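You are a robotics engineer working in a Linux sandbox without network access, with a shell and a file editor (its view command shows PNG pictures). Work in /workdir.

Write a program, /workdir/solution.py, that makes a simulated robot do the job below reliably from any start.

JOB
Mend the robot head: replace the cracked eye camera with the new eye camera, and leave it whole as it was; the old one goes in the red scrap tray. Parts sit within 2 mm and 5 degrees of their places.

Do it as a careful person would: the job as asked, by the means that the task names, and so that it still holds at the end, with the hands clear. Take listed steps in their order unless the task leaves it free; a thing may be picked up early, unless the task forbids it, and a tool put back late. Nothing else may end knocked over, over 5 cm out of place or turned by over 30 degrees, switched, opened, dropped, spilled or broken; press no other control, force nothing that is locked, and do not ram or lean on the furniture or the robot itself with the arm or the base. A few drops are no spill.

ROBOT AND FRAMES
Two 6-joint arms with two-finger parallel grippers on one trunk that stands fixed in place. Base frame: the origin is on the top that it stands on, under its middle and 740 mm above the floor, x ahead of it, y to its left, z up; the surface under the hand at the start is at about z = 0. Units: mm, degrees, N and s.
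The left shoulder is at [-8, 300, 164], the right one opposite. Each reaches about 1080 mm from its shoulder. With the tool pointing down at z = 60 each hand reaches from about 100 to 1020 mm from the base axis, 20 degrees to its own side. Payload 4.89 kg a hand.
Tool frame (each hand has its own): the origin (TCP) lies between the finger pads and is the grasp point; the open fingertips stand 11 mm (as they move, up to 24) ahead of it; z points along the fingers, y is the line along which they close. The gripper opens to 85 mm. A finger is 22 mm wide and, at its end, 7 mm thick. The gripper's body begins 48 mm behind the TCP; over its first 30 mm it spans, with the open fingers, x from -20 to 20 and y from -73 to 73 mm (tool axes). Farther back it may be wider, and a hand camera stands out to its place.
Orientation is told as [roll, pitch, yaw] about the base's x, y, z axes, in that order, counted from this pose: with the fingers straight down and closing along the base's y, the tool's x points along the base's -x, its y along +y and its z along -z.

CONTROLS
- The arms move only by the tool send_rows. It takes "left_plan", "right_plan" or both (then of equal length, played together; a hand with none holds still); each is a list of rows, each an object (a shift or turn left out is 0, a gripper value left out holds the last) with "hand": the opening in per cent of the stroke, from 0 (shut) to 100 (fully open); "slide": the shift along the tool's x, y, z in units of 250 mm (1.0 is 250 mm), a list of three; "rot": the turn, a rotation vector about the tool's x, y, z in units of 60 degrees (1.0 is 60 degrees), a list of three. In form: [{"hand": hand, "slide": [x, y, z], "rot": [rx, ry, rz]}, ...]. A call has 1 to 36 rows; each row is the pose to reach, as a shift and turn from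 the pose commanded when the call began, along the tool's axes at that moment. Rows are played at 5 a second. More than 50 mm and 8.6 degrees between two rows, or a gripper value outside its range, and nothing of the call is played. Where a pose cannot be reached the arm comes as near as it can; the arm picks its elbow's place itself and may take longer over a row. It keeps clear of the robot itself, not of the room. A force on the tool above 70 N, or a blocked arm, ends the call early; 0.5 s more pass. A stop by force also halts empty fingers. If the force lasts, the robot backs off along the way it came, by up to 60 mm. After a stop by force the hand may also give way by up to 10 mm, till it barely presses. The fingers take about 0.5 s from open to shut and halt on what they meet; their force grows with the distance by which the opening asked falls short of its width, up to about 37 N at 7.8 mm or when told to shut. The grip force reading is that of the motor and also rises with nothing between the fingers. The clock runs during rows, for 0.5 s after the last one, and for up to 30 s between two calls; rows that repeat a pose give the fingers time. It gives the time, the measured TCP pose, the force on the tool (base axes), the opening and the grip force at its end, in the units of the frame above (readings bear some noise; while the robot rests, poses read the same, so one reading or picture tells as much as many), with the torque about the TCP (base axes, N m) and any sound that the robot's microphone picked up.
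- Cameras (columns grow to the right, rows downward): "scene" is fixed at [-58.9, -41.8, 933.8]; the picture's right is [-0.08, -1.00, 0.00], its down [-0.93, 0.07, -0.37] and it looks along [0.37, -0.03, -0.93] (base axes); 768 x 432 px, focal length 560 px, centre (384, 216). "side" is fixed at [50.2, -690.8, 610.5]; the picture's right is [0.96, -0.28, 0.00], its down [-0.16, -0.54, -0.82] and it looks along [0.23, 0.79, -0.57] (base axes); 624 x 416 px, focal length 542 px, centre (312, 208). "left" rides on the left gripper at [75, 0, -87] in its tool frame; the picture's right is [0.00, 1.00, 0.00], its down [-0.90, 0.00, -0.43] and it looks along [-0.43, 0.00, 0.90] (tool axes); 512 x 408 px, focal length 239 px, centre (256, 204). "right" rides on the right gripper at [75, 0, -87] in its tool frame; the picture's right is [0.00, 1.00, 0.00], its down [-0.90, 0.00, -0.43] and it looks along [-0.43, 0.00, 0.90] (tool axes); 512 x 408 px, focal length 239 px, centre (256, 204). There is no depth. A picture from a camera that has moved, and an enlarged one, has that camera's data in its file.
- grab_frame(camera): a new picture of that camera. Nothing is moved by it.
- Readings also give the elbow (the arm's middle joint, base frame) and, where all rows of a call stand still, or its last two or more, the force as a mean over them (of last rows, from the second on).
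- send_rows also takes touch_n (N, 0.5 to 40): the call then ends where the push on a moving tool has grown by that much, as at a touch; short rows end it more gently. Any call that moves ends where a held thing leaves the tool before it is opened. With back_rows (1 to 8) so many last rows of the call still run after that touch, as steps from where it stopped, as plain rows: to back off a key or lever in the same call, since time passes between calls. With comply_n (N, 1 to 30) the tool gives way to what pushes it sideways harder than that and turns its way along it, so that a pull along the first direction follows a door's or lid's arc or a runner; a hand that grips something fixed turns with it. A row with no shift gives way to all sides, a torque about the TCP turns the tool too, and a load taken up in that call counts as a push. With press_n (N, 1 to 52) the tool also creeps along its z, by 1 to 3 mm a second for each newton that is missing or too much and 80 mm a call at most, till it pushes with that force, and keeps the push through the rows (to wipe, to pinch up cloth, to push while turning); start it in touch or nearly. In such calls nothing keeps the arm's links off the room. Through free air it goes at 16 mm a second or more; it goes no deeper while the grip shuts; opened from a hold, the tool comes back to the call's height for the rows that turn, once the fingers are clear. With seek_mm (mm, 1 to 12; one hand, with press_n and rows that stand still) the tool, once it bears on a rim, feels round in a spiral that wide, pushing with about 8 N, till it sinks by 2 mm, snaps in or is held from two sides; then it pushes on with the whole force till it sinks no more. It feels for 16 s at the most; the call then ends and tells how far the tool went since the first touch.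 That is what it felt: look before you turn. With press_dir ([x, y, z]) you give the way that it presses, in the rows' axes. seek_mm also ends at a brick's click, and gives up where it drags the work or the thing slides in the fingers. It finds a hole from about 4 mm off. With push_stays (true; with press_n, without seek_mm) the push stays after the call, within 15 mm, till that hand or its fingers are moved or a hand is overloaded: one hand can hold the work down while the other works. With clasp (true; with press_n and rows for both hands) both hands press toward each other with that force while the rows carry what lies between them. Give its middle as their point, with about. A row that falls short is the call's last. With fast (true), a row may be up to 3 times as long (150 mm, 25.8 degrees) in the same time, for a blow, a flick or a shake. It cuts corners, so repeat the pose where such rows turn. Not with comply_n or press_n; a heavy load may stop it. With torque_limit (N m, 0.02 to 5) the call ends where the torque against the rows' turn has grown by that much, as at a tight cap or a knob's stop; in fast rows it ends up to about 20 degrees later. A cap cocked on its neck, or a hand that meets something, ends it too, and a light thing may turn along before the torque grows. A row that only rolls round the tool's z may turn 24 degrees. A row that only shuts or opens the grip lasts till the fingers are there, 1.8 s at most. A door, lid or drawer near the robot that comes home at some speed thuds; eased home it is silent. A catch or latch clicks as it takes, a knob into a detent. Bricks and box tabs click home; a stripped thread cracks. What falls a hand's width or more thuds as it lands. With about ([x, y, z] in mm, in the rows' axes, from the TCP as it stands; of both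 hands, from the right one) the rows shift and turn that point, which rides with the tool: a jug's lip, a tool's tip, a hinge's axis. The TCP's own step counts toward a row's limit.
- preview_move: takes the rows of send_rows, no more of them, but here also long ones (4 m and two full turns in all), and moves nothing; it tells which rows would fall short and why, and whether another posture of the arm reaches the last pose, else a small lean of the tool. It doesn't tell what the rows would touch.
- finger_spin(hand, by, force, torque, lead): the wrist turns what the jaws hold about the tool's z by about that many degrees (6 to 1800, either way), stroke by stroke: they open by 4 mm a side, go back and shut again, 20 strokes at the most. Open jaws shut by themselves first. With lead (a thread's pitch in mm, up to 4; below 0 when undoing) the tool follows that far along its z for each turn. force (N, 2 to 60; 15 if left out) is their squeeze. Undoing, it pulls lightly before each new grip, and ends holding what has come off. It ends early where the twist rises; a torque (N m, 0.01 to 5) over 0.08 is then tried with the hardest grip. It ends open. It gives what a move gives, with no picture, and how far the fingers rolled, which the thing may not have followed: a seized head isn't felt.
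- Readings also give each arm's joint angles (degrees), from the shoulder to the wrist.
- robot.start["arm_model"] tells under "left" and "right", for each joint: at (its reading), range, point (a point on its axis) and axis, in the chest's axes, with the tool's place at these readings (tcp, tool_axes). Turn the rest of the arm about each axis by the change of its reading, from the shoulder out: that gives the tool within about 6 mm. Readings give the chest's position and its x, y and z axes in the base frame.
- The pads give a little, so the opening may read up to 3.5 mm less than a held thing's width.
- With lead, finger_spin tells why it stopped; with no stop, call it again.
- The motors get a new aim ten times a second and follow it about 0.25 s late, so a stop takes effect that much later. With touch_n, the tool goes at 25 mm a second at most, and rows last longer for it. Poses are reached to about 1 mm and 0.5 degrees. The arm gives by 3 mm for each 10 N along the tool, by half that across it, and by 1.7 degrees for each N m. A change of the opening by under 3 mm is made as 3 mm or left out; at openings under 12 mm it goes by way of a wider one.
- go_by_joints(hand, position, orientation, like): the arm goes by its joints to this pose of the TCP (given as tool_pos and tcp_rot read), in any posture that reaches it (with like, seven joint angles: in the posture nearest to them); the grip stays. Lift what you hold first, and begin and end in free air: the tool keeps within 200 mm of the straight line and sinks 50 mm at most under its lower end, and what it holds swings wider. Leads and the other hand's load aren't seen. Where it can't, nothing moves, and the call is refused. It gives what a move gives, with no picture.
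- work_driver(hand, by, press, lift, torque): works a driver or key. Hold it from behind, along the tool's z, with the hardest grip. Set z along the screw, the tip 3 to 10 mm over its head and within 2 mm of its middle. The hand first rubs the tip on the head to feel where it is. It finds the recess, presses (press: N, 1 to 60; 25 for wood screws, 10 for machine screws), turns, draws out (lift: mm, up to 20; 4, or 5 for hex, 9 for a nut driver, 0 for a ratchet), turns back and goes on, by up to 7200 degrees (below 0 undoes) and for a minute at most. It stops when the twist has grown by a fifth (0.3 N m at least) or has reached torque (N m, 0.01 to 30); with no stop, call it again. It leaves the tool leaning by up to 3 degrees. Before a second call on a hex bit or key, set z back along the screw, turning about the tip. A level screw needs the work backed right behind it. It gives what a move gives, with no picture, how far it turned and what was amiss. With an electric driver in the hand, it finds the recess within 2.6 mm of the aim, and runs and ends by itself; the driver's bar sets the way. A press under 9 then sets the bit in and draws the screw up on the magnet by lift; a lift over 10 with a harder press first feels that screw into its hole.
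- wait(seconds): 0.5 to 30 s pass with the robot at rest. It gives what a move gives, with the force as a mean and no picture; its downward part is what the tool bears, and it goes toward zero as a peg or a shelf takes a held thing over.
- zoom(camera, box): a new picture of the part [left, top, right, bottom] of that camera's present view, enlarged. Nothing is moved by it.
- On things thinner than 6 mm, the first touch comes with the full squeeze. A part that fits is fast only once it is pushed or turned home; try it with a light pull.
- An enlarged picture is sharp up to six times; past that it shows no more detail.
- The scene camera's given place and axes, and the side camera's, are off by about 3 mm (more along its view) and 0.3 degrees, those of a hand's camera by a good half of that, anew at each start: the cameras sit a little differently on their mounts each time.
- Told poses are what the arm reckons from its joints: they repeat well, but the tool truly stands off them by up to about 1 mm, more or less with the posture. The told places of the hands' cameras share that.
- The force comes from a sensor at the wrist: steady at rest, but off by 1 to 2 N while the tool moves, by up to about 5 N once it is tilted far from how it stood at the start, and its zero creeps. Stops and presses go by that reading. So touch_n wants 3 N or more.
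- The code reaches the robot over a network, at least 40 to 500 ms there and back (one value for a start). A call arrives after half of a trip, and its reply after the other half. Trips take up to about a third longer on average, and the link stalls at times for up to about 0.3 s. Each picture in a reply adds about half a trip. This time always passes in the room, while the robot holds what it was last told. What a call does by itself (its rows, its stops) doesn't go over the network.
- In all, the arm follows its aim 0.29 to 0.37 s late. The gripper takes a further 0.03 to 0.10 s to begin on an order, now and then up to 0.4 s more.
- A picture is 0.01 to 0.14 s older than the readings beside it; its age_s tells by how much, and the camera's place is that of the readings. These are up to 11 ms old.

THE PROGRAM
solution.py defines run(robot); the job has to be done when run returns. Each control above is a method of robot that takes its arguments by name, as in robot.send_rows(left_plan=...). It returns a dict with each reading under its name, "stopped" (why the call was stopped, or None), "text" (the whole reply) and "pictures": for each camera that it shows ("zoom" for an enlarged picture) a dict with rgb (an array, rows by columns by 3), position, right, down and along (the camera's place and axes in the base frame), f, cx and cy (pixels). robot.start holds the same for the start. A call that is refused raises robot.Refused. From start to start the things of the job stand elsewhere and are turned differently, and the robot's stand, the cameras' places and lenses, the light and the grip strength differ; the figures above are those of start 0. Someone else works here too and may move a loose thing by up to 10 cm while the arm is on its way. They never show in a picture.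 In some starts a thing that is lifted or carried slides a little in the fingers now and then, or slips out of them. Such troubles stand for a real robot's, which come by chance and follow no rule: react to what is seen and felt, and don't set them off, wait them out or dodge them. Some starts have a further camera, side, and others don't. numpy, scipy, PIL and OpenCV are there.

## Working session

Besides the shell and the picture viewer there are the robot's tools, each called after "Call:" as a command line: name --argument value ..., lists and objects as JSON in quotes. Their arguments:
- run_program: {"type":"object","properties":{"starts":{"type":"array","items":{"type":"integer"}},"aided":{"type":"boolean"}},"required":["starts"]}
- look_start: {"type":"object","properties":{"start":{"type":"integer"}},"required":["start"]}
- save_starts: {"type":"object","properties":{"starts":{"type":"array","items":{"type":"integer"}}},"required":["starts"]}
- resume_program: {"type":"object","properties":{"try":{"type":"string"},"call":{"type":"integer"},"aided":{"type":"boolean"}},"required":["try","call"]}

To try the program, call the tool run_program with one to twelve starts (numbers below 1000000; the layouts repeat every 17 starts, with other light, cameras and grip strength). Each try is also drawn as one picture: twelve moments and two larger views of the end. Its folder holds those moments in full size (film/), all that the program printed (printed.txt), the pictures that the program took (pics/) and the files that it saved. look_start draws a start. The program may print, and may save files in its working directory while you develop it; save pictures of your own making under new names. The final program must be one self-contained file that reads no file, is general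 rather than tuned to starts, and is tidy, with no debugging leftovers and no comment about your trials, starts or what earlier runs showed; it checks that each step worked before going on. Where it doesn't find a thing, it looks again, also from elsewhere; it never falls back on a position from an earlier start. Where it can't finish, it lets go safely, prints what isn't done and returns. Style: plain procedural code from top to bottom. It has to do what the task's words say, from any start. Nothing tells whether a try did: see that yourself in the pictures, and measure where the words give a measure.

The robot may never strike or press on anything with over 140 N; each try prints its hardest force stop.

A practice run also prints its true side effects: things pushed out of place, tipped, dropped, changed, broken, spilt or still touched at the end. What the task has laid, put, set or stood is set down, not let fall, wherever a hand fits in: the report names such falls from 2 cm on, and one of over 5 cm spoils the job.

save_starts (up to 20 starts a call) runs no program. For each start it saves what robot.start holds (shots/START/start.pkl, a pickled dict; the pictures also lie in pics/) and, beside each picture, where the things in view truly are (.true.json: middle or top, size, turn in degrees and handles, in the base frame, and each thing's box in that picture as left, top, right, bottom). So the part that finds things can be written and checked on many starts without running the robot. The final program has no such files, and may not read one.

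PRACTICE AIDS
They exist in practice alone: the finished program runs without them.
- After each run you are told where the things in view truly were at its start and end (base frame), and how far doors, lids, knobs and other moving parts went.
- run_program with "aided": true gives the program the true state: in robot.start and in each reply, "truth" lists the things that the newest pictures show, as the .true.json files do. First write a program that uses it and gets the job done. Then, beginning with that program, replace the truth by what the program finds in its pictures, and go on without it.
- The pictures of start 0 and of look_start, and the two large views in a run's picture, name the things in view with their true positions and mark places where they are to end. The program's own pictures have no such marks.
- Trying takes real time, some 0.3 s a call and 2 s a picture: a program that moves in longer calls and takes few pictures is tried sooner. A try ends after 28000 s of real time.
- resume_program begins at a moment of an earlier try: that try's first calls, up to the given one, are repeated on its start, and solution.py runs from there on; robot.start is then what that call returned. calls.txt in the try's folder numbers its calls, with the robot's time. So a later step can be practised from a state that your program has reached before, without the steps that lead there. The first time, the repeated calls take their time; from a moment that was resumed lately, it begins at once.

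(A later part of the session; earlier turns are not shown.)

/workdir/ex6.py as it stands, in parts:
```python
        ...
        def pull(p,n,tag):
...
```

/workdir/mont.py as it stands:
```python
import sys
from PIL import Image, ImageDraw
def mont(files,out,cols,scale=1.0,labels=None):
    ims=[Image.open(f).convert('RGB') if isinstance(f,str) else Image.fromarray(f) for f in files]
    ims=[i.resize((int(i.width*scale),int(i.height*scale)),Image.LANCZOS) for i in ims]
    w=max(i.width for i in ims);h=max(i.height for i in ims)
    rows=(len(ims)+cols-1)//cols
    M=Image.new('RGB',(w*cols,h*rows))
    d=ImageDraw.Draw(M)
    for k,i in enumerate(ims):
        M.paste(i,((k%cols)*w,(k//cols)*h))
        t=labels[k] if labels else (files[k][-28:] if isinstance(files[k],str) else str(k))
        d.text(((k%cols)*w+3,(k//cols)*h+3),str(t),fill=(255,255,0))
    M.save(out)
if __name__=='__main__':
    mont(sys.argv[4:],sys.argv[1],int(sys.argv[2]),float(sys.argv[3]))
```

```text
truly, at the start (base frame, mm): robot head middle [255.0, -108.0, 56.0], turned -159.0 degrees; skull cap middle [264.0, -129.0, 101.0], turned -159.0 degrees; eye camera middle [271.0, -90.0, 89.0], turned -159.0 degrees; eye camera middle [182.0, -321.0, 23.0], turned -155.0 degrees; pointed ear middle [302.0, -138.0, 127.0], turned -159.0 degrees; pointed ear middle [241.0, -162.0, 127.0], turned -159.0 degrees; cracked eye camera middle [232.0, -105.0, 89.0], turned -159.0 degrees; head scrap top [205.0, 128.0, 4.0], turned -100.0 degrees; head leaflet middle [524.0, -111.0, 133.0], turned -83.0 degrees; red scrap tray middle [205.0, 128.0, 14.0], turned -100.0 degrees; yellow blade fuse middle [478.0, -368.0, 628.0], turned -90.0 degrees; fuse and relay board middle [540.0, -340.0,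 614.0], turned -90.0 degrees; spare eye board middle [230.0, -311.0, 14.0], turned -79.0 degrees; orange blade fuse middle [478.0, -424.0, 628.0], turned -90.0 degrees; blue power relay middle [565.0, -417.0, 630.0], turned -90.0 degrees
truly, at the end (base frame, mm): robot head middle [254.0, -121.0, 59.0], turned -146.0 degrees; skull cap middle [265.0, -140.0, 104.0], turned -146.0 degrees; eye camera middle [264.0, -100.0, 92.0], turned -146.0 degrees; eye camera middle [182.0, -321.0, 23.0], turned -155.0 degrees; pointed ear middle [304.0, -140.0, 132.0], turned -145.0 degrees; pointed ear middle [371.0, 11.0, 27.0], turned 0.0 degrees; cracked eye camera middle [229.0, -124.0, 90.0], turned -146.0 degrees; head scrap top [205.0, 128.0, 4.0], turned -100.0 degrees; head leaflet middle [524.0, -111.0, 133.0], turned -83.0 degrees; spare eye board middle [230.0, -311.0, 14.0], turned -79.0 degrees; red scrap tray middle [205.0, 128.0, 14.0], turned -100.0 degrees
: "row 3, 4 (row 3: the arm would meet the robot's body; short by 133.0 mm and 0.0 degrees; another posture of the arm reaches the last pose)", 'truth': [{'name': 'robot head', 'centre': [255.0, -108.0, 56.0], 'size': [130.0, 164.0, 112.0], 'yaw': -159.0, 'tilt': 0, 'foot_top_z': [0.0, 112.0]}, {'name': 'skull cap', 'centre': [264.0, -129.0, 101.0], 'size': [104.0, 92.0, 59.0], 'yaw': -159.0, 'tilt': 0, 'foot_top_z': [72.0, 131.0]}, {'name': 'eye camera', 'centre': [271.0, -90.0, 89.0], 'size': [24.0, 30.0, 31.0], 'yaw': -159.0, 'tilt': 0, 'foot_top_z': [73.0, 104.0]}, {'name': 'eye camera', 'centre': [182.0, -321.0, 23.0], 'size': [24.0, 30.0, 31.0], 'yaw': -155.0, 'tilt': 90, 'foot_top_z': [11.0, 35.0]}, {'name': 'pointed ear', 'centre': [302.0, -138.0, 127.0], 'size': [30.0, 13.0, 53.0], 'yaw': -159.0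, 'tilt': 0, 'foot_top_z': [100.0, 154.0]}, {'name': 'pointed ear', 'centre': [241.0, -162.0, 127.0], 'size': [30.0, 13.0, 53.0], 'yaw': -159.0, 'tilt': 0, 'foot_top_z': [100.0, 154.0]}, {'name': 'cracked eye camera', 'centre': [232.0, -105.0, 89.0], 'size': [24.0, 30.0, 31.0], 'yaw': -159.0, 'tilt': 0, 'foot_top_z': [73.0, 104.0]}, {'name': 'head scrap', 'top': [205.0, 128.0, 4.0], 'size': [124.0, 94.0], 'yaw': -100.0}, {'name': 'head leaflet', 'centre': [524.0, -111.0, 133.0], 'size': [420.0, 193.0, 265.0], 'yaw': -83.0, 'tilt': 0, 'foot_top_z': [0.0, 265.0]}, {'name': 'spare eye board', 'centre': [230.0, -311.0, 14.0], 'size': [110.0, 100.0, 27.0], 'yaw': -79.0, 'tilt': 0, 'foot_top_z': [0.0, 27.0]}, {'name': 'red scrap tray', 'centre': [205.0, 128.0, 14.0], 'size': [130.0, 100.0, 28.0], 'yaw': -100.0, 'tilt': 0, 'foot_top_z': [0.0, 28.0]}], 'pictures': {}}
SHORT [ 241. -162.  215.] [ 265. -122.  227.] ['right hand out of reach, approached as far as the arm can: row 1 (row 1: joint 6 at its end (1 is at the shoulder); short by 9.0 mm and 4.0 degrees)']
side [-1.3, -2.0, 0.2] []
ear grip 28.1 -0.1:0.0 -0.1:-4.1 0.4:-6.4 POP
SHORT [ 303. -138.  215.] [ 309. -116.  215.] ['right hand out of reach, approached as far as the arm can: row 13 (row 13: joint 6 at its end (1 is at the shoulder); short by 10.0 mm and 7.0 degrees)']
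side [-4.2, 10.3, 4.3] []
ear grip 29.5 0.4:1.2 0.3:-1.6 0.4:-4.4 0.8:-6.3 0.7:-7.4 [('robot hea', 56.0, 0), ('skull cap', 102.0, 0), ('eye camer', 89.0, 0), ('cracked e', 89.0, 0)] 0.8:-8.8 1.0:-11.0 1.9:-12.2 [('robot hea', 57.0, 1), ('skull cap', 102.0, 1), ('eye camer', 90.0, 1), ('cracked e', 89.0, 1)] 2.7:-14.4 4.7:-15.8 5.0:-16.1

start 7: the program ran to its end; ended at 43 s after 36 calls; force stops 0; side effects: head ear is still touched; picture: runs/011_start7/film.png
truly, at the start (base frame, mm): robot head middle [239.0, -4.0, 56.0], turned -92.0 degrees; skull cap middle [262.0, -4.0, 101.0], turned -92.0 degrees; eye camera middle [229.0, 18.0, 89.0], turned -92.0 degrees; eye camera middle [131.0, -263.0, 13.0], turned -161.0 degrees; pointed ear middle [285.0, 28.0, 127.0], turned -92.0 degrees; pointed ear middle [283.0, -38.0, 127.0], turned -92.0 degrees; cracked eye camera middle [227.0, -24.0, 89.0], turned -92.0 degrees; head scrap top [153.0, 168.0, 4.0], turned -68.0 degrees; head leaflet middle [523.0, -4.0, 133.0], turned -87.0 degrees; spare eye board middle [199.0, -217.0, 14.0], turned -83.0 degrees; red scrap tray middle [153.0, 168.0, 14.0], turned -68.0 degrees; fuse and relay board middle [490.0, -240.0, 614.0], turned -90.0 degrees
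truly, at the end (base frame, mm): robot head middle [242.0, -7.0, 60.0], turned -92.0 degrees; skull cap middle [264.0, -6.0, 106.0], turned -92.0 degrees; eye camera middle [231.0, 16.0, 91.0], turned -92.0 degrees; eye camera middle [131.0, -263.0, 13.0], turned -161.0 degrees; pointed ear middle [286.0, 27.0, 131.0], turned -92.0 degrees; pointed ear middle [284.0, -39.0, 134.0], turned -92.0 degrees; cracked eye camera middle [229.0, -26.0, 93.0], turned -92.0 degrees; head scrap top [153.0, 168.0, 4.0], turned -68.0 degrees; spare eye board middle [199.0, -217.0, 14.0], turned -83.0 degrees; head leaflet middle [523.0, -4.0, 133.0], turned -87.0 degrees; red scrap tray middle [153.0, 168.0, 14.0], turned -68.0 degrees
{'stopped': None, 'text': "right hand would fall short: row 3, 4 (row 3: the arm would meet the robot's body; short by 133.0 mm and 0.0 degrees; another posture of the arm reaches the last pose)", 'right hand would fall short': "row 3, 4 (row 3: the arm would meet the robot's body; short by 133.0 mm and 0.0 degrees; another posture of the arm reaches the last pose)", 'truth': [{'name': 'robot head', 'centre': [239.0, -4.0, 56.0], 'size': [130.0, 164.0, 112.0], 'yaw': -92.0, 'tilt': 0, 'foot_top_z': [0.0, 112.0]}, {'name': 'skull cap', 'centre': [262.0, -4.0, 101.0], 'size': [104.0, 92.0, 59.0], 'yaw': -92.0, 'tilt': 0, 'foot_top_z': [72.0, 131.0]}, {'name': 'eye camera', 'centre': [229.0, 18.0, 89.0], 'size': [24.0, 30.0, 31.0], 'yaw': -92.0, 'tilt': 0, 'foot_top_z': [73.0, 104.0]}, {'name': 'eye camera', 'centre': [131.0, -263.0, 13.0], 'size': [24.0, 30.0, 31.0], 'yaw': -161.0, 'tilt': 47, 'foot_top_z': [-12.0, 37.0]}, {'name': 'pointed ear', 'centre': [285.0, 28.0, 127.0], 'size': [30.0, 13.0, 53.0], 'yaw': -92.0, 'tilt': 0, 'foot_top_z': [100.0,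 154.0]}, {'name': 'pointed ear', 'centre': [283.0, -38.0, 127.0], 'size': [30.0, 13.0, 53.0], 'yaw': -92.0, 'tilt': 0, 'foot_top_z': [100.0, 154.0]}, {'name': 'cracked eye camera', 'centre': [227.0, -24.0, 89.0], 'size': [24.0, 30.0, 31.0], 'yaw': -92.0, 'tilt': 0, 'foot_top_z': [73.0, 104.0]}, {'name': 'head scrap', 'top': [153.0, 168.0, 4.0], 'size': [124.0, 94.0], 'yaw': -68.0}, {'name': 'red scrap tray', 'centre': [153.0, 168.0, 14.0], 'size': [130.0, 100.0, 28.0], 'yaw': -68.0, 'tilt': 0, 'foot_top_z': [0.0, 28.0]}, {'name': 'head leaflet', 'centre': [523.0, -4.0, 133.0], 'size': [420.0, 193.0, 265.0], 'yaw': -87.0, 'tilt': 0, 'foot_top_z': [0.0, 265.0]}, {'name': 'spare eye board', 'centre': [199.0, -217.0, 14.0], 'size': [110.0, 100.0, 27.0], 'yaw': -83.0, 'tilt': 0, 'foot_top_z': [0.0, 27.0]}], 'pictures': {}}
side [-2.0, -0.2, 0.6] []
ear grip 41.5 -0.1:-3.4 -0.1:-7.1 -0.2:-9.8 0.4:-12.1 0.9:-12.8 [('robot hea', 57.0, 0), ('skull cap', 102.0, 0), ('eye camer', 89.0, 0), ('cracked e', 89.0, 0)] 2.1:-16.8 3.1:-17.1 3.7:-17.9 [('robot hea', 58.0, 2), ('skull cap', 104.0, 2), ('eye camer', 90.0, 2), ('cracked e', 91.0, 2)] 4.5:-17.9 5.5:-18.2 6.1:-18.4

start 9: the program ran to its end; ended at 115 s after 92 calls; force stops 4, the hardest at 70 N; side effects: head cap is still touched; picture: runs/011_start9/film.png
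truly, at the start (base frame, mm): robot head middle [233.0, -57.0, 56.0], turned -72.0 degrees; skull cap middle [255.0, -50.0, 101.0], turned -72.0 degrees; eye camera middle [216.0, -40.0, 89.0], turned -72.0 degrees; eye camera middle [210.0, -201.0, 23.0], turned -137.0 degrees; pointed ear middle [265.0, -12.0, 127.0], turned -72.0 degrees; pointed ear middle [286.0, -75.0, 127.0], turned -72.0 degrees; cracked eye camera middle [229.0, -80.0, 89.0], turned -72.0 degrees; head scrap top [160.0, 203.0, 4.0], turned -76.0 degrees; head leaflet middle [500.0, -131.0, 133.0], turned -95.0 degrees; red scrap tray middle [160.0, 203.0, 14.0], turned -76.0 degrees; spare eye board middle [199.0, -227.0, 14.0], turned -83.0 degrees; fuse and relay board middle [490.0, -290.0, 614.0], turned -90.0 degrees; motor card board middle [490.0, 190.0, 614.0], turned -90.0 degrees; purple motor card middle [432.0, 159.0, 635.0], turned -90.0 degrees; purple motor card middle [432.0, 103.0, 635.0], turned -90.0 degrees; purple motor card middle [432.0, 215.0, 635.0], turned -90.0 degrees
truly, at the end (base frame, mm): robot head middle [231.0, -43.0, 56.0], turned -70.0 degrees; skull cap middle [253.0, -35.0, 101.0], turned -71.0 degrees; eye camera middle [214.0, -27.0, 89.0], turned -70.0 degrees; eye camera middle [210.0, -201.0, 23.0], turned -137.0 degrees; pointed ear middle [359.0, 100.0, 6.0], turned -2.0 degrees; pointed ear middle [360.0, -190.0, 27.0], turned 0.0 degrees; cracked eye camera middle [228.0, -67.0, 89.0], turned -70.0 degrees; head scrap top [160.0, 203.0, 4.0], turned -76.0 degrees; spare eye board middle [199.0, -227.0, 14.0], turned -83.0 degrees; head leaflet middle [500.0, -131.0, 133.0], turned -95.0 degrees; red scrap tray middle [160.0, 203.0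, 14.0], turned -76.0 degrees; purple motor card middle [432.0, 271.0, 635.0], turned -90.0 degrees; purple motor card middle [432.0, 215.0, 635.0], turned -90.0 degrees
ight hand would fall short': "row 3, 4 (row 3: the arm would meet the robot's body; short by 131.0 mm and 0.0 degrees; another posture of the arm reaches the last pose)", 'truth': [{'name': 'robot head', 'centre': [233.0, -57.0, 56.0], 'size': [130.0, 164.0, 112.0], 'yaw': -72.0, 'tilt': 0, 'foot_top_z': [0.0, 112.0]}, {'name': 'skull cap', 'centre': [255.0, -50.0, 101.0], 'size': [104.0, 92.0, 59.0], 'yaw': -72.0, 'tilt': 0, 'foot_top_z': [72.0, 131.0]}, {'name': 'eye camera', 'centre': [216.0, -40.0, 89.0], 'size': [24.0, 30.0, 31.0], 'yaw': -72.0, 'tilt': 0, 'foot_top_z': [73.0, 104.0]}, {'name': 'eye camera', 'centre': [210.0, -201.0, 23.0], 'size': [24.0, 30.0, 31.0], 'yaw': -137.0, 'tilt': 90, 'foot_top_z': [11.0, 35.0]}, {'name': 'pointed ear', 'centre': [265.0, -12.0, 127.0], 'size': [30.0, 13.0, 53.0], 'yaw': -72.0, 'tilt': 0, 'foot_top_z': [100.0, 154.0]}, {'name': 'pointed ear', 'centre': [286.0, -75.0, 127.0], 'size': [30.0, 13.0, 53.0], 'yaw': -72.0, 'tilt': 0, 'foot_top_z': [100.0, 154.0]}, {'name': 'cracked eye camera', 'centre': [229.0, -80.0, 89.0], 'size': [24.0, 30.0, 31.0], 'yaw': -72.0, 'tilt': 0, 'foot_top_z': [73.0, 104.0]}, {'name': 'head scrap', 'top': [160.0, 203.0, 4.0], 'size': [124.0, 94.0], 'yaw': -76.0}, {'name': 'spare eye board', 'centre': [199.0, -227.0, 14.0], 'size': [110.0, 100.0, 27.0], 'yaw': -83.0, 'tilt': 0, 'foot_top_z': [0.0, 27.0]}, {'name': 'head leaflet', 'centre': [500.0, -131.0, 133.0], 'size': [420.0, 193.0, 265.0], 'yaw': -95.0, 'tilt': 0, 'foot_top_z': [0.0, 265.0]}, {'name': 'red scrap tray', 'centre': [160.0, 203.0, 14.0], 'size': [130.0, 100.0, 28.0],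 'yaw': -76.0, 'tilt': 0, 'foot_top_z': [0.0, 28.0]}, {'name': 'purple motor card', 'centre': [432.0, 271.0, 635.0], 'size': [13.0, 44.0, 46.0], 'yaw': -90.0, 'tilt': 0, 'foot_top_z': [613.0, 658.0]}, {'name': 'purple motor card', 'centre': [432.0, 215.0, 635.0], 'size': [13.0, 44.0, 46.0], 'yaw': -90.0, 'tilt': 0, 'foot_top_z': [613.0, 658.0]}], 'pictures': {}}
side [-1.6, -1.7, 1.1] []
ear grip 35.4 -0.1:0.7 -0.1:-2.1 -0.1:-5.2 4.3:0.1 POP
side [-1.8, -0.8, 1.6] ['heard: pop']
SHORT [247. -53. 137.] [246. -48. 147.] []
side [-1.8, -8.0, 4.8]
eye grip 0.0 0.6:3.0 0.9:1.1 1.6:-0.1 4.0:2.0 4.0:2.1 [('robot hea', 56.0, 0), ('skull cap', 101.0, 0), ('eye camer', 89.0, 0), ('cracked e', 89.0, 0)] 5.8:0.8 6.2:0.4 7.6:0.7 [('robot hea', 56.0, 0), ('skull cap', 101.0, 0), ('eye camer', 89.0, 0), ('cracked e', 89.0, 0)] 8.3:1.1 9.3:0.7 10.8:1.5 11.7:-1.0 12.1:-0.1

start 12: the program ran to its end; ended at 91 s after 65 calls; force stops 0; side effects: none; picture: runs/011_start12/film.png
truly, at the start (base frame, mm): robot head middle [216.0, 10.0, 56.0], turned -159.0 degrees; skull cap middle [225.0, -11.0, 101.0], turned -159.0 degrees; eye camera middle [232.0, 28.0, 89.0], turned -159.0 degrees; eye camera middle [142.0, -232.0, 23.0], turned 170.0 degrees; pointed ear middle [264.0, -20.0, 127.0], turned -159.0 degrees; pointed ear middle [202.0, -44.0, 127.0], turned -159.0 degrees; cracked eye camera middle [193.0, 13.0, 89.0], turned -159.0 degrees; head scrap top [176.0, 208.0, 4.0], turned -70.0 degrees; head leaflet middle [481.0, 108.0, 133.0], turned -86.0 degrees; spare eye board middle [184.0, -213.0, 14.0], turned -82.0 degrees; motor card board middle [490.0, 240.0, 614.0], turned -90.0 degrees; red scrap tray middle [176.0, 208.0, 14.0], turned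 -70.0 degrees; purple motor card middle [432.0, 209.0, 635.0], turned -90.0 degrees; purple motor card middle [432.0, 265.0, 635.0], turned -90.0 degrees; leg controller chassis middle [490.0, 0.0, 645.0], turned 0.0 degrees; purple motor card middle [432.0, 321.0, 635.0], turned -90.0 degrees
truly, at the end (base frame, mm): robot head middle [209.0, -4.0, 56.0], turned -138.0 degrees; skull cap middle [224.0, -21.0, 101.0], turned -138.0 degrees; eye camera middle [142.0, -232.0, 23.0], turned 170.0 degrees; pointed ear middle [263.0, -16.0, 127.0], turned -138.0 degrees; pointed ear middle [373.0, -109.0, 27.0], turned 0.0 degrees; head scrap top [176.0, 208.0, 4.0], turned -70.0 degrees; head leaflet middle [481.0, 108.0, 133.0], turned -86.0 degrees; spare eye board middle [184.0, -213.0, 14.0], turned -82.0 degrees; red scrap tray middle [176.0, 208.0, 14.0], turned -70.0 degrees; purple motor card middle [432.0, 321.0, 635.0], turned -90.0 degrees; purple motor card middle [432.0, 265.0, 635.0], turned -90.0 degrees; motor card board middle [490.0, 240.0, 614.0], turned -90.0 degrees; purple motor card middle [432.0, 209.0, 635.0], turned -90.0 degrees
6.0, 208.0, 4.0], 'size': [124.0, 94.0], 'yaw': -70.0}, {'name': 'head leaflet', 'centre': [481.0, 108.0, 133.0], 'size': [420.0, 193.0, 265.0], 'yaw': -86.0, 'tilt': 0, 'foot_top_z': [0.0, 265.0]}, {'name': 'red scrap tray', 'centre': [176.0, 208.0, 14.0], 'size': [130.0, 100.0, 28.0], 'yaw': -70.0, 'tilt': 0, 'foot_top_z': [0.0, 28.0]}, {'name': 'spare eye board', 'centre': [184.0, -213.0, 14.0], 'size': [110.0, 100.0, 27.0], 'yaw': -82.0, 'tilt': 0, 'foot_top_z': [0.0, 27.0]}, {'name': 'purple motor card', 'centre': [432.0, 321.0, 635.0], 'size': [13.0, 44.0, 46.0], 'yaw': -90.0, 'tilt': 0, 'foot_top_z': [613.0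, 658.0]}, {'name': 'purple motor card', 'centre': [432.0, 265.0, 635.0], 'size': [13.0, 44.0, 46.0], 'yaw': -90.0, 'tilt': 0, 'foot_top_z': [613.0, 658.0]}, {'name': 'motor card board', 'centre': [490.0, 240.0, 614.0], 'size': [250.0, 200.0, 27.0], 'yaw': -90.0, 'tilt': 0, 'foot_top_z': [600.0, 627.0]}, {'name': 'purple motor card', 'centre': [432.0, 209.0, 635.0], 'size': [13.0, 44.0, 46.0], 'yaw': -90.0, 'tilt': 0, 'foot_top_z': [613.0, 658.0]}], 'pictures': {}}
SHORT [202. -44. 215.] [229.   4. 230.] ['right hand out of reach, approached as far as the arm can: row 1 (row 1: joint 6 at its end (1 is at the shoulder); short by 18.0 mm and 7.0 degrees)']
SHORT [202. -44. 146.] [203. -42. 149.] []
side [4.7, 6.8, 14.5] []
ear grip 26.1 3.1:14.9 3.1:8.9 3.1:7.0 3.2:4.2 3.2:4.7 [('robot hea', 56.0, 0), ('skull cap', 101.0, 0), ('eye camer', 89.0, 0), ('cracked e', 89.0, 0)] 3.2:2.3 3.2:-0.4 3.3:-3.0 [('robot hea', 56.0, 0), ('skull cap', 101.0, 0), ('eye camer', 89.0, 0), ('cracked e', 89.0, 0)] 3.6:-4.8 POP
SHORT [202. -44. 165.] [201. -44. 157.] []
SHORT [202. -44. 215.] [202. -44. 220.] []
SHORT [ 370. -110.   52.] [ 372. -109.   64.] []
SHORT [264. -20. 215.] [285. -36. 215.] ['right hand out of reach, approached as far as the arm can: row 11 (row 11: joint 6 at its end (1 is at the shoulder); short by 3.0 mm and 2.0 degrees)']
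SHORT [264. -20. 146.] [279. -33. 192.] ['right hand out of reach, approached as far as the arm can: row 1 (row 1: joint 6 at its end (1 is at the shoulder); short by 13.0 mm and 1.0 degrees)']
side [0.3, 0.0, 0.8] []
ear grip 20.7 31.6:0.6 32.7:0.4 33.6:0.8 34.6:0.6 35.5:0.4 [('robot hea', 56.0, 0), ('skull cap', 101.0, 0), ('eye camer', 89.0, 0), ('cracked e', 89.0, 0)] 36.5:0.3 37.7:0.2 38.5:0.2 [('robot hea', 56.0, 0), ('skull cap', 101.0, 0), ('eye camer', 89.0, 0), ('cracked e', 89.0, 0)] 39.4:0.5 40.4:0.3 41.5:0.1

start 13: the program ran to its end; ended at 152 s after 86 calls; force stops 0; side effects: head eye cracked is still touched; picture: runs/011_start13/film.png
truly, at the start (base frame, mm): robot head middle [208.0, -101.0, 56.0], turned -56.0 degrees; skull cap middle [228.0, -88.0, 101.0], turned -56.0 degrees; eye camera middle [188.0, -89.0, 89.0], turned -56.0 degrees; eye camera middle [224.0, -411.0, 12.0], turned -38.0 degrees; pointed ear middle [228.0, -48.0, 127.0], turned -56.0 degrees; pointed ear middle [264.0, -103.0, 127.0], turned -56.0 degrees; cracked eye camera middle [211.0, -124.0, 89.0], turned -56.0 degrees; head scrap top [251.0, 186.0, 4.0], turned -123.0 degrees; head leaflet middle [538.0, -12.0, 133.0], turned -82.0 degrees; spare eye board middle [207.0, -308.0, 14.0], turned -73.0 degrees; red scrap tray middle [251.0, 186.0, 14.0], turned -123.0 degrees; motor card board middle [540.0, 140.0, 614.0], turned -90.0 degrees; orange clamp bar middle [548.0, 140.0, 623.0], turned -90.0 degrees; purple motor card middle [482.0, 109.0, 635.0], turned -90.0 degrees; purple motor card middle [482.0, 165.0, 635.0], turned -90.0 degrees; green blade fuse middle [478.0, -256.0, 628.0], turned -90.0 degrees
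truly, at the end (base frame, mm): robot head middle [209.0, -101.0, 56.0], turned -56.0 degrees; skull cap middle [378.0, -239.0, 29.0], turned -91.0 degrees; eye camera middle [188.0, -90.0, 89.0], turned -56.0 degrees; eye camera middle [224.0, -411.0, 12.0], turned -38.0 degrees; pointed ear middle [151.0, 60.0, 6.0], turned 1.0 degrees; pointed ear middle [381.0, 1.0, 27.0], turned 0.0 degrees; cracked eye camera middle [211.0, -124.0, 96.0], turned -56.0 degrees; head scrap top [251.0, 186.0, 4.0], turned -123.0 degrees; spare eye board middle [207.0, -308.0, 14.0], turned -73.0 degrees; red scrap tray middle [251.0, 186.0, 14.0], turned -123.0 degrees; head leaflet middle [538.0, -12.0, 133.0], turned -82.0 degrees
{'stopped': None, 'text': "right hand would fall short: row 3, 4 (row 3: the arm would meet the robot's body; short by 131.0 mm and 0.0 degrees; another posture of the arm reaches the last pose)", 'right hand would fall short': "row 3, 4 (row 3: the arm would meet the robot's body; short by 131.0 mm and 0.0 degrees; another posture of the arm reaches the last pose)", 'truth': [{'name': 'robot head', 'centre': [208.0, -101.0, 56.0], 'size': [130.0, 164.0, 112.0], 'yaw': -56.0, 'tilt': 0, 'foot_top_z': [0.0, 112.0]}, {'name': 'skull cap', 'centre': [228.0, -88.0, 101.0], 'size': [104.0, 92.0, 59.0], 'yaw': -56.0, 'tilt': 0, 'foot_top_z': [72.0, 131.0]}, {'name': 'eye camera', 'centre': [188.0, -89.0, 89.0], 'size': [24.0, 30.0, 31.0], 'yaw': -56.0, 'tilt': 0, 'foot_top_z': [73.0, 104.0]}, {'name': 'eye camera', 'centre': [224.0, -411.0, 12.0], 'size': [24.0, 30.0, 31.0], 'yaw': -38.0, 'tilt': 90, 'foot_top_z': [0.0, 24.0]}, {'name': 'pointed ear', 'centre': [228.0, -48.0, 127.0], 'size': [30.0, 13.0, 53.0], 'yaw': -56.0, 'tilt': 0, 'foot_top_z': [100.0,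 154.0]}, {'name': 'pointed ear', 'centre': [264.0, -103.0, 127.0], 'size': [30.0, 13.0, 53.0], 'yaw': -56.0, 'tilt': 0, 'foot_top_z': [100.0, 154.0]}, {'name': 'cracked eye camera', 'centre': [211.0, -124.0, 89.0], 'size': [24.0, 30.0, 31.0], 'yaw': -56.0, 'tilt': 0, 'foot_top_z': [73.0, 104.0]}, {'name': 'head scrap', 'top': [251.0, 186.0, 4.0], 'size': [124.0, 94.0], 'yaw': -123.0}, {'name': 'spare eye board', 'centre': [207.0, -308.0, 14.0], 'size': [110.0, 100.0, 27.0], 'yaw': -73.0, 'tilt': 0, 'foot_top_z': [0.0, 27.0]}, {'name': 'red scrap tray', 'centre': [251.0, 186.0, 14.0], 'size': [130.0, 100.0, 28.0], 'yaw': -123.0, 'tilt': 0, 'foot_top_z': [0.0, 28.0]}, {'name': 'head leaflet', 'centre': [538.0, -12.0, 133.0], 'size': [420.0, 193.0, 265.0], 'yaw': -82.0, 'tilt': 0, 'foot_top_z': [0.0, 265.0]}], 'pictures': {}}
side [-1.0, -1.4, 0.2] []
ear grip 39.6 0.5:0.2 0.5:-2.7 0.5:-5.3 3.7:-0.9 POP
side [-0.9, -0.3, 0.4] []
ear grip 40.1 0.5:-3.1 2.4:0.0 POP
side [1.1, -1.9, 0.3]
eye grip 39.6 0.3:-3.3 0.9:-5.2 1.4:-5.2 2.9:-8.1 3.5:-8.3 [('robot hea', 56.0, 0), ('skull cap', 29.0, 0), ('eye camer', 89.0, 0), ('cracked e', 92.0, 0)] 7.7:0.4 POP

start 14: the program ran to its end; ended at 144 s after 87 calls; force stops 0; side effects: head eye cracked is still touched; picture: runs/011_start14/film.png
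truly, at the start (base frame, mm): robot head middle [290.0, -69.0, 56.0], turned -70.0 degrees; skull cap middle [311.0, -61.0, 101.0], turned -70.0 degrees; eye camera middle [272.0, -53.0, 89.0], turned -70.0 degrees; eye camera middle [198.0, -358.0, 23.0], turned -20.0 degrees; pointed ear middle [321.0, -22.0, 127.0], turned -70.0 degrees; pointed ear middle [343.0, -84.0, 127.0], turned -70.0 degrees; cracked eye camera middle [287.0, -92.0, 89.0], turned -70.0 degrees; head scrap top [196.0, 125.0, 4.0], turned -75.0 degrees; green blade fuse middle [478.0, -256.0, 628.0], turned -90.0 degrees; red blade fuse middle [478.0, -312.0, 628.0], turned -90.0 degrees; yellow blade fuse middle [478.0, -368.0, 628.0], turned -90.0 degrees; fuse and relay board middle [540.0, -340.0, 614.0], turned -90.0 degrees; leg controller chassis middle [540.0, -100.0, 645.0], turned 0.0 degrees; motor card board middle [540.0, 140.0, 614.0], turned -90.0 degrees; red processor module middle [565.0, -268.0, 624.0], turned -90.0 degrees; head leaflet middle [537.0, -74.0, 133.0], turned -82.0 degrees
truly, at the end (base frame, mm): robot head middle [290.0, -69.0, 56.0], turned -70.0 degrees; skull cap middle [368.0, -260.0, 29.0], turned -90.0 degrees; eye camera middle [272.0, -53.0, 89.0], turned -70.0 degrees; eye camera middle [198.0, -358.0, 23.0], turned -20.0 degrees; pointed ear middle [149.0, -143.0, 6.0], turned 0.0 degrees; pointed ear middle [350.0, 110.0, 27.0], turned 0.0 degrees; cracked eye camera middle [287.0, -92.0, 96.0], turned -70.0 degrees; head scrap top [196.0, 125.0, 4.0], turned -75.0 degrees; head leaflet middle [537.0, -74.0, 133.0], turned -82.0 degrees; red scrap tray middle [196.0, 125.0, 14.0], turned -75.0 degrees; spare eye board middle [217.0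, -330.0, 14.0], turned -72.0 degrees
0 mm and 0.0 degrees; another posture of the arm reaches the last pose)", 'right hand would fall short': "row 3, 4 (row 3: the arm would meet the robot's body; short by 133.0 mm and 0.0 degrees; another posture of the arm reaches the last pose)", 'truth': [{'name': 'robot head', 'centre': [290.0, -69.0, 56.0], 'size': [130.0, 164.0, 112.0], 'yaw': -70.0, 'tilt': 0, 'foot_top_z': [0.0, 112.0]}, {'name': 'skull cap', 'centre': [311.0, -61.0, 101.0], 'size': [104.0, 92.0, 59.0], 'yaw': -70.0, 'tilt': 0, 'foot_top_z': [72.0, 131.0]}, {'name': 'eye camera', 'centre': [272.0, -53.0, 89.0], 'size': [24.0, 30.0, 31.0], 'yaw': -70.0, 'tilt': 0, 'foot_top_z': [73.0, 104.0]}, {'name': 'eye camera', 'centre': [198.0, -358.0, 23.0], 'size': [24.0, 30.0, 31.0], 'yaw': -20.0, 'tilt': 90, 'foot_top_z': [11.0, 35.0]}, {'name': 'pointed ear', 'centre': [321.0, -22.0, 127.0], 'size': [30.0, 13.0, 53.0], 'yaw': -70.0, 'tilt': 0, 'foot_top_z': [100.0, 154.0]}, {'name': 'pointed ear', 'centre': [343.0, -84.0, 127.0], 'size': [30.0, 13.0, 53.0], 'yaw': -70.0, 'tilt': 0, 'foot_top_z': [100.0, 154.0]}, {'name': 'cracked eye camera', 'centre': [287.0, -92.0, 89.0], 'size': [24.0, 30.0, 31.0], 'yaw': -70.0, 'tilt': 0, 'foot_top_z': [73.0, 104.0]}, {'name': 'head scrap', 'top': [196.0, 125.0, 4.0], 'size': [124.0, 94.0], 'yaw': -75.0}, {'name': 'head leaflet', 'centre': [537.0, -74.0, 133.0], 'size': [420.0, 193.0, 265.0], 'yaw': -82.0, 'tilt': 0, 'foot_top_z': [0.0, 265.0]}, {'name': 'red scrap tray', 'centre': [196.0, 125.0, 14.0], 'size': [130.0, 100.0, 28.0], 'yaw': -75.0, 'tilt': 0, 'foot_top_z': [0.0, 28.0]}, {'name': 'spare eye board', 'centre': [217.0, -330.0, 14.0], 'size': [110.0, 100.0, 27.0], 'yaw': -72.0, 'tilt': 0, 'foot_top_z': [0.0, 27.0]}], 'pictures':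 {}}
side [1.7, 0.4, 0.8] []
ear grip 34.7 0.9:1.1 0.9:-2.4 0.9:-5.8 3.8:-0.5 POP
side [-0.2, 0.4, 0.4] []
ear grip 35.0 -0.1:-2.9 1.9:-0.6 POP
SHORT [ 150. -130.   52.] [ 150. -130.   66.] ["right hand out of reach, approached as far as the arm can: row 5 (row 5: the arm would meet the robot's body; short by 14.0 mm and 1.0 degrees)"]
SHORT [ 150. -130.   38.] [ 150. -130.   65.] ["right hand out of reach, approached as far as the arm can: row 3 (row 3: the arm would meet the robot's body; short by 4.0 mm and 0.0 degrees)"]
side [-0.2, 0.2, 1.1]
eye grip 34.6 0.5:0.9 0.5:-2.9 0.5:-6.1 1.5:-7.9 2.8:-8.3 [('robot hea', 56.0, 0), ('skull cap', 29.0, 0), ('eye camer', 89.0, 0), ('cracked e', 91.0, 0)] 3.4:-8.2 7.4:0.7 POP

start 16: the program ran to its end; ended at 135 s after 94 calls; force stops 0; side effects: head eye cracked is still touched; picture: runs/011_start16/film.png
truly, at the start (base frame, mm): robot head middle [348.0, -124.0, 56.0], turned -90.0 degrees; skull cap middle [371.0, -124.0, 101.0], turned -90.0 degrees; eye camera middle [337.0, -103.0, 89.0], turned -90.0 degrees; eye camera middle [219.0, -345.0, 15.0], turned -137.0 degrees; pointed ear middle [393.0, -91.0, 127.0], turned -90.0 degrees; pointed ear middle [393.0, -157.0, 127.0], turned -90.0 degrees; cracked eye camera middle [337.0, -145.0, 89.0], turned -90.0 degrees; head scrap top [248.0, 169.0, 4.0], turned -77.0 degrees; purple motor card middle [532.0, 104.0, 635.0], turned -90.0 degrees; purple motor card middle [532.0, 160.0, 635.0], turned -90.0 degrees; purple motor card middle [532.0, 216.0, 635.0], turned -90.0 degrees; motor card board middle [590.0, 190.0, 614.0], turned -90.0 degrees; leg controller chassis middle [590.0, -50.0, 645.0], turned 0.0 degrees; orange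 clamp bar middle [598.0, 190.0, 623.0], turned -90.0 degrees; fuse and relay board middle [590.0, -290.0, 614.0], turned -90.0 degrees; spare eye board middle [291.0, -267.0, 14.0], turned -94.0 degrees
truly, at the end (base frame, mm): robot head middle [348.0, -124.0, 56.0], turned -90.0 degrees; skull cap middle [168.0, -129.0, 29.0], turned -90.0 degrees; eye camera middle [337.0, -103.0, 89.0], turned -90.0 degrees; eye camera middle [219.0, -345.0, 15.0], turned -137.0 degrees; pointed ear middle [351.0, 39.0, 6.0], turned 1.0 degrees; pointed ear middle [230.0, -20.0, 27.0], turned 0.0 degrees; cracked eye camera middle [338.0, -145.0, 101.0], turned -90.0 degrees; head scrap top [248.0, 169.0, 4.0], turned -77.0 degrees; spare eye board middle [291.0, -267.0, 14.0], turned -94.0 degrees; head leaflet middle [604.0, -70.0, 133.0], turned -88.0 degrees; red scrap tray middle [248.0, 169.0, 14.0], turned -77.0 degrees
{'stopped': None, 'text': "right hand would fall short: row 3, 4 (row 3: the arm would meet the robot's body; short by 131.0 mm and 0.0 degrees; another posture of the arm reaches the last pose)", 'right hand would fall short': "row 3, 4 (row 3: the arm would meet the robot's body; short by 131.0 mm and 0.0 degrees; another posture of the arm reaches the last pose)", 'truth': [{'name': 'robot head', 'centre': [348.0, -124.0, 56.0], 'size': [130.0, 164.0, 112.0], 'yaw': -90.0, 'tilt': 0, 'foot_top_z': [0.0, 112.0]}, {'name': 'skull cap', 'centre': [371.0, -124.0, 101.0], 'size': [104.0, 92.0, 59.0], 'yaw': -90.0, 'tilt': 0, 'foot_top_z': [72.0, 131.0]}, {'name': 'eye camera', 'centre': [337.0, -103.0, 89.0], 'size': [24.0, 30.0, 31.0], 'yaw': -90.0, 'tilt': 0, 'foot_top_z': [73.0, 104.0]}, {'name': 'eye camera', 'centre': [219.0, -345.0, 15.0], 'size':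 [24.0, 30.0, 31.0], 'yaw': -137.0, 'tilt': 90, 'foot_top_z': [0.0, 30.0]}, {'name': 'pointed ear', 'centre': [393.0, -91.0, 127.0], 'size': [30.0, 13.0, 53.0], 'yaw': -90.0, 'tilt': 0, 'foot_top_z': [100.0, 154.0]}, {'name': 'pointed ear', 'centre': [393.0, -157.0, 127.0], 'size': [30.0, 13.0, 53.0], 'yaw': -90.0, 'tilt': 0, 'foot_top_z': [100.0, 154.0]}, {'name': 'cracked eye camera', 'centre': [337.0, -145.0, 89.0], 'size': [24.0, 30.0, 31.0], 'yaw': -90.0, 'tilt': 0, 'foot_top_z': [73.0, 104.0]}, {'name': 'head scrap', 'top': [248.0, 169.0, 4.0], 'size': [124.0, 94.0], 'yaw': -77.0}, {'name': 'spare eye board', 'centre': [291.0, -267.0, 14.0], 'size': [110.0, 100.0, 27.0], 'yaw': -94.0, 'tilt': 0, 'foot_top_z': [0.0, 27.0]}, {'name': 'head leaflet', 'centre': [604.0, -70.0, 133.0], 'size': [420.0, 193.0, 265.0], 'yaw': -88.0, 'tilt': 0, 'foot_top_z': [0.0, 265.0]}, {'name': 'red scrap tray', 'centre': [248.0, 169.0, 14.0], 'size': [130.0, 100.0, 28.0], 'yaw': -77.0, 'tilt': 0, 'foot_top_z': [0.0, 28.0]}], 'pictures': {}}
side [-0.9, -0.1, 0.8] []
ear grip 31.1 0.5:1.3 0.5:-2.3 0.5:-5.6 3.9:-0.8 POP
side [0.6, 0.1, 0.6] []
ear grip 30.8 -0.1:-2.9 1.5:0.0 POP
side [-0.3, 0.4, 0.6]
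eye grip 30.5 0.6:-2.9 0.9:-5.0 1.6:-5.3 2.4:-4.9 6.4:1.5 [('robot hea', 56.0, 0), ('skull cap', 29.0, 0), ('eye camer', 89.0, 0), ('cracked e', 95.0, 0)] 7.4:3.2 7.4:3.0 7.5:0.6 [('robot hea', 56.0, 0), ('skull cap', 29.0, 0), ('eye camer', 89.0, 0), ('cracked e', 96.0, 0)] 8.5:-0.1 9.5:0.0 10.5:0.0 12.2:-0.8 12.9:-0.4
```

```bash
cd /workdir
python3 - <<'E'
import pickle,numpy as np
from mont import mont
L=pickle.load(open('runs/011_start9/log.pkl','rb'))
for e in L:
    if e['tag'] in('cap top','cap held','ear parked','ear pre'): print(e['tag'],e['read']['right_tool_pos'],np.round(e['cmd']['right'][0]),e['read']['right_wrist_force'],(e['read']['stopped'] or '')[:70],[(t['centre'],t['yaw']) for t in e['truth'] if t['name']=='skull cap'])
L1=pickle.load(open('runs/011_start1/log.pkl','rb'));L0=pickle.load(open('runs/011_start0/log.pkl','rb'));L16=pickle.load(open('runs/011_start16/log.pkl','rb'))
g=lambda L,t:[e['pic']['rgb'] for e in L if e['tag']==t]
mont(g(L,'over')+g(L,'cap top')+g(L1,'over')[:1]+g(L0,'new')[:3]+g(L16,'ear parked')[2:3],'m1.png',4,0.9)
E
```

```text
ear pre [285.8, -74.8, 146.0] [286. -75. 146.] [0.9, -0.6, 0.6]  [([255.0, -50.0, 101.0], -72.0)]
ear parked [341.2, -213.0, 190.5] [ 341. -213.  190.] [-0.5, -0.4, 0.5]  [([255.0, -50.0, 101.0], -72.0)]
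ear parked [340.6, -166.6, 189.6] [ 341. -167.  190.] [0.1, -0.2, 0.1]  [([255.0, -50.0, 101.0], -72.0)]
ear pre [265.7, -12.1, 145.9] [266. -12. 146.] [0.3, -0.6, 1.1]  [([255.0, -50.0, 101.0], -72.0)]
ear parked [340.4, 67.2, 190.3] [341.  67. 190.] [0.2, 0.1, 0.2]  [([253.0, -36.0, 101.0], -71.0)]
ear parked [340.8, 113.3, 189.7] [341. 113. 190.] [0.1, -0.8, 0.2]  [([253.0, -36.0, 101.0], -71.0)]
cap top [247.3, -52.9, 200.2] [247. -53. 200.] [0.4, 0.4, 0.7]  [([253.0, -36.0, 101.0], -71.0)]
cap held [246.3, -46.9, 153.0] [246. -47. 153.] [1.6, -1.6, 4.5] stopped in row 3 (right hand): the force on the tool passed its limit  [([253.0, -36.0, 101.0], -71.0)]
```

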